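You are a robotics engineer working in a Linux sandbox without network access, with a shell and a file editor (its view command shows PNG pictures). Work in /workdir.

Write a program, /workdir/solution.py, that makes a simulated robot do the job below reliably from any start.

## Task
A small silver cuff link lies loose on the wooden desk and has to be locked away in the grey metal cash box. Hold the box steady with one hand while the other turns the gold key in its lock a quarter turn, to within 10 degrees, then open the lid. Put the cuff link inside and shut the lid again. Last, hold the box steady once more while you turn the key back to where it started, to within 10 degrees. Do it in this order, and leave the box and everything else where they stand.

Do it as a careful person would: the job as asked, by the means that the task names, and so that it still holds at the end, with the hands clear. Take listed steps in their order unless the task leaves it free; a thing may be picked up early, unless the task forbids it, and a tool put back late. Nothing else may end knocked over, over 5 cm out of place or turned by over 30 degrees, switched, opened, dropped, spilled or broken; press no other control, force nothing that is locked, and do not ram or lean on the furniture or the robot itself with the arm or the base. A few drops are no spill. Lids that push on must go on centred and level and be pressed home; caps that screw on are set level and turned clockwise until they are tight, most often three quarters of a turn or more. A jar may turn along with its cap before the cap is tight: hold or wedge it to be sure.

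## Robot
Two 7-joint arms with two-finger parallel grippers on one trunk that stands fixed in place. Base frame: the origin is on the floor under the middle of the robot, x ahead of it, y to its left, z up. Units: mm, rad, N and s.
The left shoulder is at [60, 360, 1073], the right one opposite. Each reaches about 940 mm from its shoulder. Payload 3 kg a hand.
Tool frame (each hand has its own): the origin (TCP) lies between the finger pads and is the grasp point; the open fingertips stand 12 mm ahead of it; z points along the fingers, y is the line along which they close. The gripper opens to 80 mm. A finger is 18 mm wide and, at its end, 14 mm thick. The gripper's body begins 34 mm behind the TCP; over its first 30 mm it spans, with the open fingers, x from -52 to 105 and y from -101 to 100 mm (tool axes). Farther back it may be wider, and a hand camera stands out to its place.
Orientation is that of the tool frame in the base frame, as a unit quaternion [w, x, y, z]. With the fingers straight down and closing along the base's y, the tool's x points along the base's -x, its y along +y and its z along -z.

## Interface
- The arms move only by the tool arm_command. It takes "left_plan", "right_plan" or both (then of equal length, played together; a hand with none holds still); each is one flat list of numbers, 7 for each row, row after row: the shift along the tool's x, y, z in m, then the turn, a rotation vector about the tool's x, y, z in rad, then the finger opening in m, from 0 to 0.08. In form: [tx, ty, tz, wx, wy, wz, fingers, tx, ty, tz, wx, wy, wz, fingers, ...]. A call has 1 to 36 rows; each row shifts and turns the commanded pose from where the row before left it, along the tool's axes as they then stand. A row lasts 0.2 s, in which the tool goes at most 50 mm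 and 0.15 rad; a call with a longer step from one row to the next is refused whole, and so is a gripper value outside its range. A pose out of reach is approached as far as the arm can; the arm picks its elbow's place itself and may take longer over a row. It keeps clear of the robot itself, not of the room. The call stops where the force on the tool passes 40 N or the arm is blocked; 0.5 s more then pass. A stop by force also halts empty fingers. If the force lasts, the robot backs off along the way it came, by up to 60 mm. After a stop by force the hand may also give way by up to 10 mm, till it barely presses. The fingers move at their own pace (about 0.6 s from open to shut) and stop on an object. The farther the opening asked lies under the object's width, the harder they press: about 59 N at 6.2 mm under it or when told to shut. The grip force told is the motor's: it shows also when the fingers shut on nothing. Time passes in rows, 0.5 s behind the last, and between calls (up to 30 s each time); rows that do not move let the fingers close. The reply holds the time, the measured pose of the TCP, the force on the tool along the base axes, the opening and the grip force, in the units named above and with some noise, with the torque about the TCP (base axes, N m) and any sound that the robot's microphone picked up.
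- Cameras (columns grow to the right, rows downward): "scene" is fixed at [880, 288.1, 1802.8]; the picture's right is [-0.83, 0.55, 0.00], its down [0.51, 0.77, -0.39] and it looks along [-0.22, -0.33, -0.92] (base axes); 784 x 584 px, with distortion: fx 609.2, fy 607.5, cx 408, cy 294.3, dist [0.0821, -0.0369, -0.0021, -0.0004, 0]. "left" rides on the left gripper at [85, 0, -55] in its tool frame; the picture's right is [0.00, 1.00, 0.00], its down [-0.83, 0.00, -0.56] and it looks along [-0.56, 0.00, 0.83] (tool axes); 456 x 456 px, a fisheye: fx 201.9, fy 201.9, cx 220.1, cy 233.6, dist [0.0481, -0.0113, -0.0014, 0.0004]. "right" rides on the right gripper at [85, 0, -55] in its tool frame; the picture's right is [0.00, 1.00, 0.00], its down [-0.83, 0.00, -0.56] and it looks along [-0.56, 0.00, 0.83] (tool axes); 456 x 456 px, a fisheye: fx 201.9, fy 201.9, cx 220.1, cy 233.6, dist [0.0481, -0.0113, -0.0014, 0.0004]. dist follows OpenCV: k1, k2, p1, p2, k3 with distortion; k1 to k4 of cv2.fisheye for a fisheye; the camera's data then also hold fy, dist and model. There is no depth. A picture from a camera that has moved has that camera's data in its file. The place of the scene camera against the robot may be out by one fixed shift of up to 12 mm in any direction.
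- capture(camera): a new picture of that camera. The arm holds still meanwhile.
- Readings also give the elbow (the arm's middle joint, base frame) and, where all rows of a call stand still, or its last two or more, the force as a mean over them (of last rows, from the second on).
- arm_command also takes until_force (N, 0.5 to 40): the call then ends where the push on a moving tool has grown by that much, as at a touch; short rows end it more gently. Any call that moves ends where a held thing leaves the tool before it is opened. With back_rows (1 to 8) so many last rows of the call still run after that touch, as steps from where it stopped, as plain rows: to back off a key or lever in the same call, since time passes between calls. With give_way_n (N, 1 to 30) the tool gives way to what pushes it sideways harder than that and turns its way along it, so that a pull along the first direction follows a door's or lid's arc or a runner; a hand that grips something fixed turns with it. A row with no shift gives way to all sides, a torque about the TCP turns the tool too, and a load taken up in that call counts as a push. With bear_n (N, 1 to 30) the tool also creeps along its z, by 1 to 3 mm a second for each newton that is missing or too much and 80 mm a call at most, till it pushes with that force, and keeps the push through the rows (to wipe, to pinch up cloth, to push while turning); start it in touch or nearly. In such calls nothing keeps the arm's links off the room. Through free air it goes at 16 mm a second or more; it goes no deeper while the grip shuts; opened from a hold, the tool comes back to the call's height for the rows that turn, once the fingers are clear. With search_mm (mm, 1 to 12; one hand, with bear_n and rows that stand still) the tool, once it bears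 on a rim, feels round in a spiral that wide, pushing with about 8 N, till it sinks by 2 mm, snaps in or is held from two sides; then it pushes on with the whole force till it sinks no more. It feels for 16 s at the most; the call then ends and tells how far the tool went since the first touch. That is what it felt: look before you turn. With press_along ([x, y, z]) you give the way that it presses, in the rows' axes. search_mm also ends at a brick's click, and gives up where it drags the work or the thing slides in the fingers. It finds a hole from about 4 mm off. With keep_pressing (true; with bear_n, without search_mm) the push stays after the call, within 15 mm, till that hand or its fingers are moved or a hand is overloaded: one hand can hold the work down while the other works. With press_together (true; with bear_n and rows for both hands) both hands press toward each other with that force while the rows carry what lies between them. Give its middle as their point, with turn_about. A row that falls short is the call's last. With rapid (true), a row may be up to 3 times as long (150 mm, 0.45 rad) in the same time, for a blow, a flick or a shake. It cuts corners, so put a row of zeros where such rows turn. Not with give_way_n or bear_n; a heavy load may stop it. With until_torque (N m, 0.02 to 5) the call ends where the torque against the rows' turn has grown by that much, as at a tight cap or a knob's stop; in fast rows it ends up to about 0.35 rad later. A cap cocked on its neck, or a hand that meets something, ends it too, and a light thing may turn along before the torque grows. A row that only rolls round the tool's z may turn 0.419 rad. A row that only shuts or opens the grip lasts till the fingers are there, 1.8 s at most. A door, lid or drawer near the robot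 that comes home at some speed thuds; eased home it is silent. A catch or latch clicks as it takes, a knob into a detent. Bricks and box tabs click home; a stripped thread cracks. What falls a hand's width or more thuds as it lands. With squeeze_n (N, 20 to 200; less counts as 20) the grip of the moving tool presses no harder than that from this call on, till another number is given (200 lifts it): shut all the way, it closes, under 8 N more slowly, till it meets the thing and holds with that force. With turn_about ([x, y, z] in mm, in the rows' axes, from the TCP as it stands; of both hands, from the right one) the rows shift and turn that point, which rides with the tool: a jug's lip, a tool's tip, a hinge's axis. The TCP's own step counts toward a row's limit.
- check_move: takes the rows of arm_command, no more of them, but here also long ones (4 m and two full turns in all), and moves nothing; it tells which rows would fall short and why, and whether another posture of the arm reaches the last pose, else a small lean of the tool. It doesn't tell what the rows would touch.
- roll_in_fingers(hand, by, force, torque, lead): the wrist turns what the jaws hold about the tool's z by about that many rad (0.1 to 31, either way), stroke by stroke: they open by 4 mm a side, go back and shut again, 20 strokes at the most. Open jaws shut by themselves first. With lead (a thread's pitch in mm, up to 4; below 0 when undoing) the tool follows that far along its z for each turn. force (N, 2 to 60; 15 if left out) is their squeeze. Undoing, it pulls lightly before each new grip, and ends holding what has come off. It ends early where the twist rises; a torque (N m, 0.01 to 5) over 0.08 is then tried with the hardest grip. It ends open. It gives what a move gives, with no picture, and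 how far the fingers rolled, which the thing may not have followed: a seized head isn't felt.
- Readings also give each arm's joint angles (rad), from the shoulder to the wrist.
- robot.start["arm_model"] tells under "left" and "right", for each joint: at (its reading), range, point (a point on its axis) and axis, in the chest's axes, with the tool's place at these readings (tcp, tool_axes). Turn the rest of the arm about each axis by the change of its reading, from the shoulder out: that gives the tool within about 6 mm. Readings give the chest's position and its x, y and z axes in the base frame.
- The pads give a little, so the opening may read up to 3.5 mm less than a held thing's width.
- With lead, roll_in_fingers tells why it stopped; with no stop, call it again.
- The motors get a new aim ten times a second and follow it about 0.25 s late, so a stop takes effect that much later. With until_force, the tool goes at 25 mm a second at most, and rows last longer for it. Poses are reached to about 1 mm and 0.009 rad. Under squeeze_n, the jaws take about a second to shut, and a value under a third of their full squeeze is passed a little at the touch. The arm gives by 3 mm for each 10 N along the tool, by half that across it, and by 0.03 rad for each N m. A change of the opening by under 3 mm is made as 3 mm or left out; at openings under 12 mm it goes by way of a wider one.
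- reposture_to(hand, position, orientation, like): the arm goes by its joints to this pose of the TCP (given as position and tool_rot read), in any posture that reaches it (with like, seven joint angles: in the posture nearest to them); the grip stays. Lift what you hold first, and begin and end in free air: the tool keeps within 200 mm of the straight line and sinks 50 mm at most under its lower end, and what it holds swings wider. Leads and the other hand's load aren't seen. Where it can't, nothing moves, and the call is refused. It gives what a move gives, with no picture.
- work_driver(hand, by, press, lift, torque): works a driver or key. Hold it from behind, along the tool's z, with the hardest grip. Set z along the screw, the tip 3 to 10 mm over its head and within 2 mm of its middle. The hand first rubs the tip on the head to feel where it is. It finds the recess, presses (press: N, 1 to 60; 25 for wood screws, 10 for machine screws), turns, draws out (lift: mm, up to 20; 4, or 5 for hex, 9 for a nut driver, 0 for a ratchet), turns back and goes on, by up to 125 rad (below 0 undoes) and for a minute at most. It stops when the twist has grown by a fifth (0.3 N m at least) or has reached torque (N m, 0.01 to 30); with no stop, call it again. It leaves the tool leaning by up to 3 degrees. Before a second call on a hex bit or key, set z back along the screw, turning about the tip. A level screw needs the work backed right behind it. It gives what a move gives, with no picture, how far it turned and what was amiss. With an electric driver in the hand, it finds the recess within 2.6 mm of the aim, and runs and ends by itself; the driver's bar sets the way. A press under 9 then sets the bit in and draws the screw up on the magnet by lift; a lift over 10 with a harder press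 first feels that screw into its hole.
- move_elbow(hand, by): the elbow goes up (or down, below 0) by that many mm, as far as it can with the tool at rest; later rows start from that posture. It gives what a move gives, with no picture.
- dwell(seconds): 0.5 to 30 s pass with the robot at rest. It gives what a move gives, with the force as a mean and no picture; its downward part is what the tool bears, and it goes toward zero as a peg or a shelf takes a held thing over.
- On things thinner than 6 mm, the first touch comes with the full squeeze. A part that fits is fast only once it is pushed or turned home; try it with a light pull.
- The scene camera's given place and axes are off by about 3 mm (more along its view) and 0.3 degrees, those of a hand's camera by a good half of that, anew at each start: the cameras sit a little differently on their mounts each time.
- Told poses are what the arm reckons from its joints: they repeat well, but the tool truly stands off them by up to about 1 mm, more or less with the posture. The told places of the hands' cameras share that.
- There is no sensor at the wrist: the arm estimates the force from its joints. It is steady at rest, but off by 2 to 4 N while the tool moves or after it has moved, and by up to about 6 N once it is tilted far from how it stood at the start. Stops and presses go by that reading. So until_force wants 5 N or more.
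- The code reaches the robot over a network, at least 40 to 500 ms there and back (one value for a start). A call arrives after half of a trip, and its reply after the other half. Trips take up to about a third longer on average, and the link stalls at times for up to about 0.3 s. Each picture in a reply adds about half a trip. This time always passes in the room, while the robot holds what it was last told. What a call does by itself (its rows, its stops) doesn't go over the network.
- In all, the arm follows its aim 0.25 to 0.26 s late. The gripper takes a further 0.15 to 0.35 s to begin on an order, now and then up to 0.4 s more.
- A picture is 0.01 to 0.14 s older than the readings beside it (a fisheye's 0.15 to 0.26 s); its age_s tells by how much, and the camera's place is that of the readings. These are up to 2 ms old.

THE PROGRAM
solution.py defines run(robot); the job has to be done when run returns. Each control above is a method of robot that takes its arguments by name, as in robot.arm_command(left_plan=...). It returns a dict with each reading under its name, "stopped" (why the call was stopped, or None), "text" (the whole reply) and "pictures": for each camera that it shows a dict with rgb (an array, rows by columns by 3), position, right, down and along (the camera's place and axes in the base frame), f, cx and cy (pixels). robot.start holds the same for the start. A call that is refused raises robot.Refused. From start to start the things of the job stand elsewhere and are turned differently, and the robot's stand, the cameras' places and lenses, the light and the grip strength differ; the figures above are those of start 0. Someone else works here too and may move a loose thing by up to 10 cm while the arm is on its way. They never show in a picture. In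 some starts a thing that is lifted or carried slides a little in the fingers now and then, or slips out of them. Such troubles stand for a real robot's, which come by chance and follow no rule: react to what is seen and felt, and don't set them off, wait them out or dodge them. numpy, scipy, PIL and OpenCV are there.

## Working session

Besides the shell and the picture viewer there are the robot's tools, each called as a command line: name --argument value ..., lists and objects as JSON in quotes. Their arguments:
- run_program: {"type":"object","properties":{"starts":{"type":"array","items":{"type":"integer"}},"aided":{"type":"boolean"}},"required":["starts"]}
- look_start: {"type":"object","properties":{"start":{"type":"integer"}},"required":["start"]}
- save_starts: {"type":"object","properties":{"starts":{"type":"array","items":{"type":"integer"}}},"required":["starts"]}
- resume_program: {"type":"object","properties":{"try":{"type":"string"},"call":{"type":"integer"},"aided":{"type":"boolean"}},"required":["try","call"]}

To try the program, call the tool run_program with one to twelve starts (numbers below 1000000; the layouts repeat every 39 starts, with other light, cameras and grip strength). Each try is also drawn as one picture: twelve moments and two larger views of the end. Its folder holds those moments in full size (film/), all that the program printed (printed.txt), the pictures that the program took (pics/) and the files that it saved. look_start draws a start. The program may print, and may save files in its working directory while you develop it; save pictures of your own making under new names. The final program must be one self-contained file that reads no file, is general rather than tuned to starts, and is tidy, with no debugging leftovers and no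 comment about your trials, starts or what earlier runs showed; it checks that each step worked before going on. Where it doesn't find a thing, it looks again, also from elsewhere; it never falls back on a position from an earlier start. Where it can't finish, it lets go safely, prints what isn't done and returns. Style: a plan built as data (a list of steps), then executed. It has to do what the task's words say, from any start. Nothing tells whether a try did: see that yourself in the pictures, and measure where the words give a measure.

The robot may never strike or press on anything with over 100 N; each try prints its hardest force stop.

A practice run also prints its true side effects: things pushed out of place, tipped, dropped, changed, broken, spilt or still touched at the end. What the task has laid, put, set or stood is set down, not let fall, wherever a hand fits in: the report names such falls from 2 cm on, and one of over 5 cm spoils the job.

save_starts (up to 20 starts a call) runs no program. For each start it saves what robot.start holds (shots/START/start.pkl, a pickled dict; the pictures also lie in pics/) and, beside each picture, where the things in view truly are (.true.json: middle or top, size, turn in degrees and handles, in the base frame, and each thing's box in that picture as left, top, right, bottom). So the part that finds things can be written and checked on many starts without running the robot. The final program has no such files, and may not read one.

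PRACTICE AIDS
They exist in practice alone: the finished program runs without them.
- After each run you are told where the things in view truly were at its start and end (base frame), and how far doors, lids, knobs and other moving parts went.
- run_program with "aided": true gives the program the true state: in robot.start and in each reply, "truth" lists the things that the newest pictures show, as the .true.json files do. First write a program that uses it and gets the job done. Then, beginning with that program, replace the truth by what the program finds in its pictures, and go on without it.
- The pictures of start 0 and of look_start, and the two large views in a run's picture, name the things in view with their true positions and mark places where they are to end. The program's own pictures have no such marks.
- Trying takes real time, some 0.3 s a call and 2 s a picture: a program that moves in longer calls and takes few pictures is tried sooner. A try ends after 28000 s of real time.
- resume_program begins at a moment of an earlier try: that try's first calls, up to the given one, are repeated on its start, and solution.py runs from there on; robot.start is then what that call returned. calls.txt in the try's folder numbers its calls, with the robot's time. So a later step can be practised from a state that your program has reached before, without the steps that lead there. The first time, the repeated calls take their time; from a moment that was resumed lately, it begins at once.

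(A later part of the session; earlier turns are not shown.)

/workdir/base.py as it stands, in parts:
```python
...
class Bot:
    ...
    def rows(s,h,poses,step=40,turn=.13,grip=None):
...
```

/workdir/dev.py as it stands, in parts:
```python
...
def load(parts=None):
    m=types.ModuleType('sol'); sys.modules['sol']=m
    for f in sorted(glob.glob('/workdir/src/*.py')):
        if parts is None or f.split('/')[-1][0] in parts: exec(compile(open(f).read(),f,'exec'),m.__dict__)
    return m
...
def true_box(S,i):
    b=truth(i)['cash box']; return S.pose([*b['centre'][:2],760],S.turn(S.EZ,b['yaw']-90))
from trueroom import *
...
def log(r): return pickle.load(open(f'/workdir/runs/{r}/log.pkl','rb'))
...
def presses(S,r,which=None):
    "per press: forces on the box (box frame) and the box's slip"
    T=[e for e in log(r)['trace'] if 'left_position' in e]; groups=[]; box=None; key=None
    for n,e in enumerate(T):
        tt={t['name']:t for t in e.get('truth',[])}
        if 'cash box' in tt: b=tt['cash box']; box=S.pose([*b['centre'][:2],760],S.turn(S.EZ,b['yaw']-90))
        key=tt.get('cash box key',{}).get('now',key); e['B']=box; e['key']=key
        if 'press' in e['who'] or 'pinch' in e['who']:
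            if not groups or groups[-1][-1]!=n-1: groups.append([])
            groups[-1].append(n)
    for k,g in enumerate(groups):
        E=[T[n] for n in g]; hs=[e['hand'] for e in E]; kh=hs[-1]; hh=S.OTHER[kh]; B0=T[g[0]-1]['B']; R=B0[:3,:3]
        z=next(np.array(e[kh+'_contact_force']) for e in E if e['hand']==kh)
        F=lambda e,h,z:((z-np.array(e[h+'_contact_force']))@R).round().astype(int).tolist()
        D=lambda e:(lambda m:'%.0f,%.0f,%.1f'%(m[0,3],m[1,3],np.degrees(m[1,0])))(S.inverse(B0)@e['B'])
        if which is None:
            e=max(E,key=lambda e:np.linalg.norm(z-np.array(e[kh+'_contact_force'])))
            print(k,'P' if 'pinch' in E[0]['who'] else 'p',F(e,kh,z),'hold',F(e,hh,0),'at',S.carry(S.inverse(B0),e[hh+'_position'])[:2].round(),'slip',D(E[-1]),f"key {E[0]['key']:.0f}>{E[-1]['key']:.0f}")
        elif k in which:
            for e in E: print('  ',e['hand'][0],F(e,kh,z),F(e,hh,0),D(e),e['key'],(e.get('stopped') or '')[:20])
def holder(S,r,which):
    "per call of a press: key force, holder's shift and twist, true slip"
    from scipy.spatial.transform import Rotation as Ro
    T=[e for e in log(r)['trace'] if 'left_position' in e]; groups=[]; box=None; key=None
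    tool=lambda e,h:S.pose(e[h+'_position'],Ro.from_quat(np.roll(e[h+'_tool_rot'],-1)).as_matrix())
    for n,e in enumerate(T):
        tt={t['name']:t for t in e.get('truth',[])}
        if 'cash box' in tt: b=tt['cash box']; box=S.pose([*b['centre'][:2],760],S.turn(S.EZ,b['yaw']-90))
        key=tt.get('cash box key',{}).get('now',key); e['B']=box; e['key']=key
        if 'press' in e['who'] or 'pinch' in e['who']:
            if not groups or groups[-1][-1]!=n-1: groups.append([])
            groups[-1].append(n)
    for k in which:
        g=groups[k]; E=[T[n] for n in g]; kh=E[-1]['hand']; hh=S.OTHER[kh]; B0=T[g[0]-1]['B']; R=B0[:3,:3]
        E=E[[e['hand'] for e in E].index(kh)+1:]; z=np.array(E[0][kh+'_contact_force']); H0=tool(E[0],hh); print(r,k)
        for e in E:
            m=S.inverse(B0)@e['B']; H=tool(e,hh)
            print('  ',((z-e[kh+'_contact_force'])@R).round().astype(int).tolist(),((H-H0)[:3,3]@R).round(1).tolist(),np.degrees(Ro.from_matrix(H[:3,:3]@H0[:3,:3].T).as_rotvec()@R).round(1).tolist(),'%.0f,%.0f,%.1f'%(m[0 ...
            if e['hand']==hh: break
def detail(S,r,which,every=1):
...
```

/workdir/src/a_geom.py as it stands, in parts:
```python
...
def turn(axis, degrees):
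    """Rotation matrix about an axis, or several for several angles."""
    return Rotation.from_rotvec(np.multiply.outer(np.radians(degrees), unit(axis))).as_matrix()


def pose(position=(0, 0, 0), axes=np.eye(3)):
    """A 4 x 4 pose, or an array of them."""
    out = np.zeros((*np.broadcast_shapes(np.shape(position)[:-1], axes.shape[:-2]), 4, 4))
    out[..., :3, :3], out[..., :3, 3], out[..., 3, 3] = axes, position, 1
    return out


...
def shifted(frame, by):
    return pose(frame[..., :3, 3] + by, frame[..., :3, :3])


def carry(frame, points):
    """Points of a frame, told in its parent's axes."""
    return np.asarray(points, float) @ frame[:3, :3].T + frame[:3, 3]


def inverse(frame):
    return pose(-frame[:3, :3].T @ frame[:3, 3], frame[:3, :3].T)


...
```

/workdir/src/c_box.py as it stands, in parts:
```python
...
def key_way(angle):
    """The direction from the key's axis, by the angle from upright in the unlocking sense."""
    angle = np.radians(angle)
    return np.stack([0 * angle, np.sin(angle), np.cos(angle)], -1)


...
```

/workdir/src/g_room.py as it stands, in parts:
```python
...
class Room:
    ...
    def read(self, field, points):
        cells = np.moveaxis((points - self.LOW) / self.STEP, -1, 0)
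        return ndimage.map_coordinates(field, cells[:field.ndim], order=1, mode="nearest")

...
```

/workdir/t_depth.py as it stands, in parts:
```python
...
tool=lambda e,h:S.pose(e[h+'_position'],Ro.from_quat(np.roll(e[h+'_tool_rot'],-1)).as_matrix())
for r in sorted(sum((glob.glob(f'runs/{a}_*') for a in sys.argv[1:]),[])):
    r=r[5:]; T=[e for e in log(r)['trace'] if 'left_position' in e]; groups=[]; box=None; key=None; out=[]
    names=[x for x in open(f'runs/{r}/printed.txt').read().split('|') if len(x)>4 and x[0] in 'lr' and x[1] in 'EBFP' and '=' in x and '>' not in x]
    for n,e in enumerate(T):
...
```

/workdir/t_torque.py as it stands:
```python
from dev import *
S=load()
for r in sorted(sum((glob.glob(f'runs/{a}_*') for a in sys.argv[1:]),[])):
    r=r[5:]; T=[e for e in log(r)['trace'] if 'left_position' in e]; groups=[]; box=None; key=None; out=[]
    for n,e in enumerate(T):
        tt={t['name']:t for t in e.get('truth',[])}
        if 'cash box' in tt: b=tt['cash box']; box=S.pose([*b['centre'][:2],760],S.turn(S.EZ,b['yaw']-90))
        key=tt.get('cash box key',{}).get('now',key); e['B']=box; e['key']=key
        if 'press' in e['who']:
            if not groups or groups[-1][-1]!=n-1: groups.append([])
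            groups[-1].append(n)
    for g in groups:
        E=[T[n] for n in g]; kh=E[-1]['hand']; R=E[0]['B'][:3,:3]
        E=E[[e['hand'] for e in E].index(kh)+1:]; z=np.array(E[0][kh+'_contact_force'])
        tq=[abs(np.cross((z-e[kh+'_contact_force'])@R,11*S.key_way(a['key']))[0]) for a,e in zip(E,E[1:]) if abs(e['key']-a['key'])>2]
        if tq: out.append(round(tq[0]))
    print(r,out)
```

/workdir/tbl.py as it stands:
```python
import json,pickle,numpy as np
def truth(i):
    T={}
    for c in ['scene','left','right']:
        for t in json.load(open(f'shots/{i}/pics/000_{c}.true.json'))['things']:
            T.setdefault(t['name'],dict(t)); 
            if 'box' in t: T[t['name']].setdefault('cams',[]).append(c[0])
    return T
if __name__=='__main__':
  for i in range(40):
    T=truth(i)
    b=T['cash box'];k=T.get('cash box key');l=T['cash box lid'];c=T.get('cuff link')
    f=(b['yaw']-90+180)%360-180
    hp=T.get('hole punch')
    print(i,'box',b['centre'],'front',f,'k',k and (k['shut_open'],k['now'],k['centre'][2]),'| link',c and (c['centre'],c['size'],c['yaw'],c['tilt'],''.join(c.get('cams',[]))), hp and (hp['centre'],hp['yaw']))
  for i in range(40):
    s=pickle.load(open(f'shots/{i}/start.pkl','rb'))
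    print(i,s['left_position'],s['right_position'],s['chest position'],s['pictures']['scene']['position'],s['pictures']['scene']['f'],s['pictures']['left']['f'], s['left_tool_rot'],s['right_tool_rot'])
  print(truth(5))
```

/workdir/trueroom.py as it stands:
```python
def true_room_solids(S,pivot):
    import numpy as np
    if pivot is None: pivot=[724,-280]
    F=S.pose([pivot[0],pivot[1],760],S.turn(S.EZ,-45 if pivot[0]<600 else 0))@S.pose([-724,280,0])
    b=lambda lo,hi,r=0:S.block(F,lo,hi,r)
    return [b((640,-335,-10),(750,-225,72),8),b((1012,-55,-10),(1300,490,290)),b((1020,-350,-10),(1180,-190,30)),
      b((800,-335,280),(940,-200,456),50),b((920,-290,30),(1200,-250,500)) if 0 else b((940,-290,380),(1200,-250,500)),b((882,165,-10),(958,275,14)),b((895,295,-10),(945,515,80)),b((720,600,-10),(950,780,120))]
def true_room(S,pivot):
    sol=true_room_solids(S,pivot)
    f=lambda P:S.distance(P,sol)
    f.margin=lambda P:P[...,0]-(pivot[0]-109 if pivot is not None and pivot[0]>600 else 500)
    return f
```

```bash
cd /workdir; python3 t_torque.py 037; python3 -c "
from dev import *
S=load()
detail(S,'037_start44',[0,3,4],2)
for r in ('037_start44','037_start40','037_start54','037_start56'):
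  T=[e for e in log(r)['trace'] if 'left_position' in e]
  for a,e in zip(T,T[1:]):
    if 'limit' in (e.get('stopped') or ''): h=e['hand']; print(r,round(e['t']),e['who'][:3],e['stopped'][:85],'before',np.linalg.norm(a[h+'_contact_force']).round())
"
```

```text
037_start39 [250, 312]
037_start40 [233, 304, 282, 352]
037_start44 [139, 118, 283, 335]
037_start46 [134, 133]
037_start50 [307, 351, 357]
037_start54 [264, 276, 274]
037_start56 [212, 218]
037_start67 [227, 249]
037_start68 [283, 348]
037_start44 0 axes [[0.96, 0.24, 0.13], [0.25, -0.58, -0.77], [-0.11, 0.77, -0.62]]
  F [0, 0, -1] Ft [0, 1, 1] Mt [-1, 1, 2] ends [[-4, 46, 13], [-6, 63, 26]] desk 34 box 3 0.0
  F [2, 7, -5] Ft [3, 0, 9] Mt [2, 0, 1] ends [[-4, 46, 12], [-7, 63, 26]] desk 35 box 3 0.1
  F [2, 13, -9] Ft [4, 0, 16] Mt [8, 0, 1] ends [[-4, 46, 11], [-7, 63, 25]] desk 35 box 3 0.1
  F [-1, 13, -10] Ft [0, -1, 16] Mt [8, 1, 1] ends [[-4, 46, 11], [-8, 66, 20]] desk 35 box 3 16.5
  F [1, 17, -11] Ft [4, -2, 20] Mt [10, 0, 0] ends [[-4, 46, 11], [-9, 67, 13]] desk 33 box 1 35.1
  F [-2, 19, -14] Ft [0, -2, 24] Mt [12, 1, 1] ends [[-4, 46, 11], [-9, 67, 10]] desk 33 box 1 43.9
  F [-2, 24, -17] Ft [1, -2, 29] Mt [16, 0, 2] ends [[-4, 46, 10], [-10, 67, 9]] desk 33 box 1 44.4
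  F [-2, 26, -19] Ft [1, -3, 33] Mt [18, 2, 2] ends [[-4, 47, 11], [-9, 67, 5]] desk 32 box -0 56.9
037_start44 3 axes [[-0.96, -0.28, 0.03], [-0.17, 0.65, 0.74], [-0.23, 0.71, -0.67]]
  F [0, 0, 0] Ft [0, 0, 0] Mt [0, 0, 0] ends [[-2, -32, 31], [5, -47, 15]] desk 29 box 8 90.0
  F [-1, 2, -4] Ft [0, -2, 4] Mt [-3, 1, 1] ends [[-2, -32, 28], [5, -46, 12]] desk 27 box 8 90.0
  F [-2, 5, -8] Ft [0, -3, 10] Mt [-6, 2, 1] ends [[-1, -32, 27], [5, -46, 11]] desk 27 box 8 89.9
  F [-4, 8, -14] Ft [2, -4, 16] Mt [-7, 1, 2] ends [[-2, -32, 25], [4, -46, 10]] desk 26 box 7 89.9
  F [-2, 14, -20] Ft [-2, -4, 24] Mt [-9, 2, 0] ends [[-1, -31, 25], [5, -46, 10]] desk 25 box 8 89.8
  F [-5, 17, -25] Ft [0, -6, 30] Mt [-13, 4, 2] ends [[-1, -30, 24], [5, -46, 10]] desk 25 box 7 85.8
  F [-6, 19, -29] Ft [0, -6, 34] Mt [-14, 4, 2] ends [[-1, -30, 23], [5, -46, 10]] desk 25 box 7 82.9
  F [-7, 20, -32] Ft [2, -8, 37] Mt [-15, 4, 3] ends [[-1, -29, 23], [5, -46, 10]] desk 24 box 6 80.6
  F [-7, 21, -33] Ft [1, -8, 39] Mt [-16, 4, 3] ends [[-1, -29, 23], [5, -46, 10]] desk 24 box 6 79.7
037_start44 4 axes [[-0.98, -0.17, 0.12], [0.0, 0.55, 0.83], [-0.21, 0.82, -0.54]]
  F [-1, 1, -3] Ft [1, -2, 2] Mt [-1, -1, -1] ends [[3, -33, 27], [6, -50, 14]] desk 15 box 10 72.4
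  F [1, 5, -9] Ft [-3, -4, 9] Mt [-5, -1, -2] ends [[3, -32, 25], [6, -49, 11]] desk 14 box 10 72.4
  F [-1, 10, -12] Ft [-2, -4, 15] Mt [-7, 0, -1] ends [[3, -32, 24], [6, -49, 10]] desk 14 box 9 72.3
  F [-3, 15, -16] Ft [-1, -4, 21] Mt [-9, 1, 0] ends [[3, -32, 23], [6, -49, 10]] desk 15 box 10 72.2
  F [-2, 21, -23] Ft [-4, -6, 30] Mt [-14, 1, -1] ends [[3, -31, 23], [6, -49, 10]] desk 15 box 9 72.1
  F [-6, 24, -25] Ft [0, -6, 35] Mt [-15, -1, 0] ends [[3, -31, 23], [6, -49, 10]] desk 16 box 9 70.6
037_start44 304 ['move', 'nudge', 'press'] stopped in row 1 (right hand): the force on the tool passed its limit at 44 N (the re before 36.0
037_start44 623 ['move', 'nudge', 'press'] stopped in row 1 (right hand): the force on the tool passed its limit at 41 N (the re before 35.0
037_start40 385 ['move', 'nudge', 'press'] stopped in row 1 (right hand): the force on the tool passed its limit at 42 N (the re before 37.0
037_start54 195 ['move', 'nudge', 'press'] stopped in row 1 (right hand): the force on the tool passed its limit at 41 N (the re before 37.0
037_start56 577 ['move', 'pinch', 'turn_key'] stopped in row 7 (left hand): the force on the tool passed its limit at 40 N (the rea before 5.0
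```

```bash
cd /workdir; cat > t_eff.py <<'E'
from dev import *
from scipy.spatial.transform import Rotation as Ro
S=load(); rows=[]
tool=lambda e,h:S.pose(e[h+'_position'],Ro.from_quat(np.roll(e[h+'_tool_rot'],-1)).as_matrix())
for r in sorted(sum((glob.glob(f'runs/{a}_*') for a in sys.argv[1:]),[])):
    r=r[5:]; T=[e for e in log(r)['trace'] if 'left_position' in e]; groups=[]; box=None; key=None; out=[]
    names=[x for x in open(f'runs/{r}/printed.txt').read().split('|') if len(x)>4 and x[0] in 'lr' and x[1] in 'EBFP' and '=' in x and '>' not in x]
    for n,e in enumerate(T):
        tt={t['name']:t for t in e.get('truth',[])}
        if 'cash box' in tt: b=tt['cash box']; box=S.pose([*b['centre'][:2],760],S.turn(S.EZ,b['yaw']-90))
        if 'cash box key' in tt and box is not None: key=tt['cash box key']['now']; box=S.shifted(box,(tt['cash box key']['centre']-S.carry(box,S.KEY))*[1,1,0])
        e['B']=box; e['key']=key
        if 'press' in e['who']:
            if not groups or groups[-1][-1]!=n-1: groups.append([])
            groups[-1].append(n)
    for g,nm in zip(groups,names):
        E=[T[n] for n in g]; kh=E[-1]['hand']; R=E[0]['B'][:3,:3]; k1=E[-1]['key']
        E=E[[e['hand'] for e in E].index(kh)+1:]; z=np.array(E[0][kh+'_contact_force']); k0=E[0]['key']
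        tq=lambda e,k:abs(np.cross((z-e[kh+'_contact_force'])@R,11*S.key_way(k))[0])
        mv=[tq(e,a['key']) for a,e in zip(E,E[1:]) if abs(e['key']-a['key'])>2]
        top=max(E,key=lambda e:np.linalg.norm(z-np.array(e[kh+'_contact_force'])))
        e=next(e for e in E if np.linalg.norm(z-np.array(e[kh+'_contact_force']))>10); H=S.inverse(e['B'])@tool(e,kh)
        ends=S.carry(S.inverse(H),[S.KEY+11*S.key_way(k0),S.KEY-11*S.key_way(k0)]); ends=ends[ends[:,2].argsort()]
        s=np.sign(ends[0,1]); run=(ends[1]-ends[0])*[1,s,1]
        out.append(dict(r=r,nm=nm,k0=k0,k1=k1,start=mv[0] if mv else None,top=tq(top,top['key']),y=abs(ends[0,1]),x=ends[0,0],run=run,tilt=np.degrees(np.arcsin(-H[0,2]))))
    base=min([o['start'] for o in out if o['start'] and o['start']>90] or [0])
    for o in out:
        if o['nm'][1]=='E': rows.append((o['run'][1],f"{r[4:]:8} {o['nm']:9} {o['k0']:3.0f}>{o['k1']:3.0f} base{base:4.0f} start{o['start'] or 0:4.0f} top{o['top']:4.0f} at x{o['x']:3.0f} y{o['y']:3.0f} run{o['run'].round().astype(int).tolist()} tilt{o['tilt']:.0f}"))
for _,l in sorted(rows): print(l)
E
python3 t_eff.py 034 035 036 037
```

```text
start40  rE188=89   77> 90 base 233 start 282 top 399 at x -5 y 46 run[0, -21, 7] tilt4
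start62  rE160=80   90> 75 base 222 start 283 top 409 at x -6 y 47 run[1, -21, 7] tilt8
start40  rE155=75   90> 72 base 233 start 352 top 398 at x -7 y 48 run[-2, -20, 9] tilt13
start12  rE154=74   90> 72 base 269 start 352 top 364 at x -4 y 47 run[1, -20, 9] tilt8
start54  rE196=97   76> 90 base 264 start 274 top 430 at x -4 y 45 run[1, -19, 11] tilt4
start62  rE135=55   75> 52 base 222 start 341 top 389 at x -5 y 48 run[2, -19, 10] tilt12
start12  rE150=70   90> 90 base 269 start   0 top 359 at x -3 y 47 run[2, -19, 11] tilt13
start68  lE178=79   57> 80 base 283 start 348 top 412 at x -6 y 48 run[1, -19, 11] tilt8
start60  rE196=96   73> 90 base 165 start 171 top 426 at x -4 y 48 run[1, -19, 12] tilt4
start50  lE181=81   58> 81 base 307 start 357 top 418 at x -6 y 47 run[2, -19, 12] tilt8
start69  lE179=79   54> 78 base 276 start 306 top 388 at x -5 y 48 run[2, -18, 12] tilt9
start63  lE178=79   53> 57 base 305 start   0 top 396 at x -3 y 47 run[2, -18, 12] tilt8
start39  lE178=79   53> 79 base 250 start 312 top 393 at x -5 y 48 run[2, -18, 12] tilt8
start65  lE179=79   53> 79 base 264 start 307 top 408 at x -4 y 47 run[2, -18, 12] tilt8
start67  lE185=85   59> 89 base 227 start 249 top 405 at x -3 y 47 run[2, -18, 13] tilt8
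start12  rE170=70   44> 55 base 269 start 379 top 401 at x  2 y 48 run[-2, -18, 13] tilt8
start69  lE180=80   53> 58 base 246 start  68 top 316 at x -4 y 49 run[2, -18, 13] tilt8
start62  rE193=94   66> 90 base 222 start 269 top 438 at x -4 y 47 run[1, -18, 13] tilt4
start22  rE195=96   67> 90 base 158 start 178 top 431 at x -6 y 47 run[2, -18, 13] tilt8
start44  rE123=44   72> 47 base 118 start 335 top 350 at x  6 y 49 run[-3, -17, 13] tilt12
start9   rE198=98   66> 68 base 308 start   0 top 345 at x -3 y 46 run[2, -17, 14] tilt8
start77  rE184=84   52> 90 base 138 start 185 top 392 at x -3 y 47 run[2, -16, 14] tilt8
start12  rE174=74   41> 43 base 269 start   0 top 379 at x -4 y 46 run[4, -16, 14] tilt13
start40  rE178=78   44> 77 base 233 start 304 top 397 at x -4 y 47 run[2, -16, 15] tilt8
start44  rE134=54   90> 72 base 118 start 283 top 402 at x  5 y 46 run[-6, -14, 15] tilt13
start62  rE161=61   20> 66 base 222 start 224 top 396 at x -5 y 46 run[2, 14, 17] tilt8
start22  rE158=58   25> 67 base 158 start 158 top 395 at x -4 y 45 run[2, 16, 15] tilt8
start44  rE129=30    0> 57 base 118 start 139 top 335 at x -4 y 46 run[-3, 17, 14] tilt6
start59  lE168=68   43> 62 base 300 start 404 top 407 at x -5 y 47 run[6, 17, 13] tilt13
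start9   rE168=69   41> 66 base 308 start 308 top 401 at x -3 y 48 run[2, 17, 13] tilt8
start46  lE184=84   58> 90 base 133 start 133 top 393 at x  5 y 47 run[-2, 17, 13] tilt8
start75  rE156=56   30> 88 base 137 start 137 top 361 at x -4 y 48 run[2, 18, 13] tilt7
start54  rE172=73   46> 76 base 264 start 276 top 404 at x -3 y 48 run[2, 18, 13] tilt8
start60  rE155=56   30> 73 base 165 start 165 top 357 at x -2 y 46 run[2, 18, 13] tilt8
start34  lE186=87   62> 90 base 174 start 182 top 381 at x  7 y 48 run[-2, 18, 13] tilt8
start56  lE182=82   57> 90 base 212 start 218 top 392 at x -7 y 46 run[2, 18, 13] tilt9
start59  lE186=87   62> 86 base 300 start 300 top 410 at x  4 y 46 run[-2, 18, 13] tilt8
start50  lE163=63   42> 58 base 307 start 351 top 408 at x -4 y 48 run[6, 18, 11] tilt13
start74  rE154=55   30> 64 base 143 start 143 top 328 at x -7 y 47 run[2, 18, 13] tilt8
start34  lE251=-10  11>  0 base 174 start 184 top 326 at x  8 y 45 run[-2, 19, 11] tilt7
start55  lE186=86   69> 90 base 115 start 131 top 427 at x  6 y 48 run[-1, 19, 10] tilt6
start14  lE193=93   76> 88 base 246 start 334 top 376 at x  6 y 46 run[0, 20, 10] tilt13
start12  rE148=48   32> 41 base 269 start 352 top 414 at x -5 y 46 run[2, 20, 10] tilt12
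start74  rE179=80   64> 90 base 143 start 144 top 404 at x -6 y 48 run[1, 20, 10] tilt4
start63  lE172=72   57> 70 base 305 start 362 top 403 at x -5 y 46 run[1, 20, 10] tilt8
start53  lE192=92   78> 88 base 241 start 349 top 423 at x  5 y 46 run[-2, 20, 9] tilt13
start12  rE149=49   43> 44 base 269 start   0 top 301 at x -5 y 47 run[-1, 21, 6] tilt6
```

```bash
cd /workdir; ls; wc -l src/*.py; cat build.py
```

```text
aid.py
base.py
build.py
cam.py
dev.py
emb.py
embed.py
log.py
m1.py
m2.py
m3.py
m4.py
p_fric.py
p_key.py
p_r.py
p_see.py
p_x.py
pics
proto.py
runs
shots
solution.py
src
src_bak1
src_bak2
src_bak3
src_bak4
src_bak5
start0
t_box.py
t_cal.py
t_depth.py
t_eff.py
t_feat.py
t_h.py
t_in.py
t_kb.py
t_kb2.py
t_kb3.py
t_kc.py
t_key.py
t_key2.py
t_keyv.py
t_kv2.py
t_lid.py
t_lidv.py
t_link.py
t_look.py
t_p.py
t_reach.py
t_reach2.py
t_route.py
t_route2.py
t_slide.py
t_st.py
t_tmp.py
t_tmp2.py
t_tmp3.py
t_torque.py
t_x.py
tbl.py
trueroom.py
v
v_k2.py
v_key.py
v_l2.py
v_link.py
v_rect.py
v_show.py
v_tip.py
   97 src/a_geom.py
  165 src/b_robot.py
  207 src/c_box.py
   74 src/d_hands.py
  319 src/e_plan.py
  121 src/f_eyes.py
   77 src/g_room.py
  197 src/h_find.py
  482 src/i_job.py
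 1739 total
import glob,sys
parts=sys.argv[2] if len(sys.argv)>2 else None
s=''.join(open(f).read() for f in sorted(glob.glob('/workdir/src/*.py')) if parts is None or f.split('/')[-1][0] in parts)
if len(sys.argv)>1 and sys.argv[1]!='-':
    for f in sys.argv[1].split(','): s+='\n\n'+open(f).read()
open('/workdir/solution.py','w').write(s); print(len(s.split('\n')),'lines')
```

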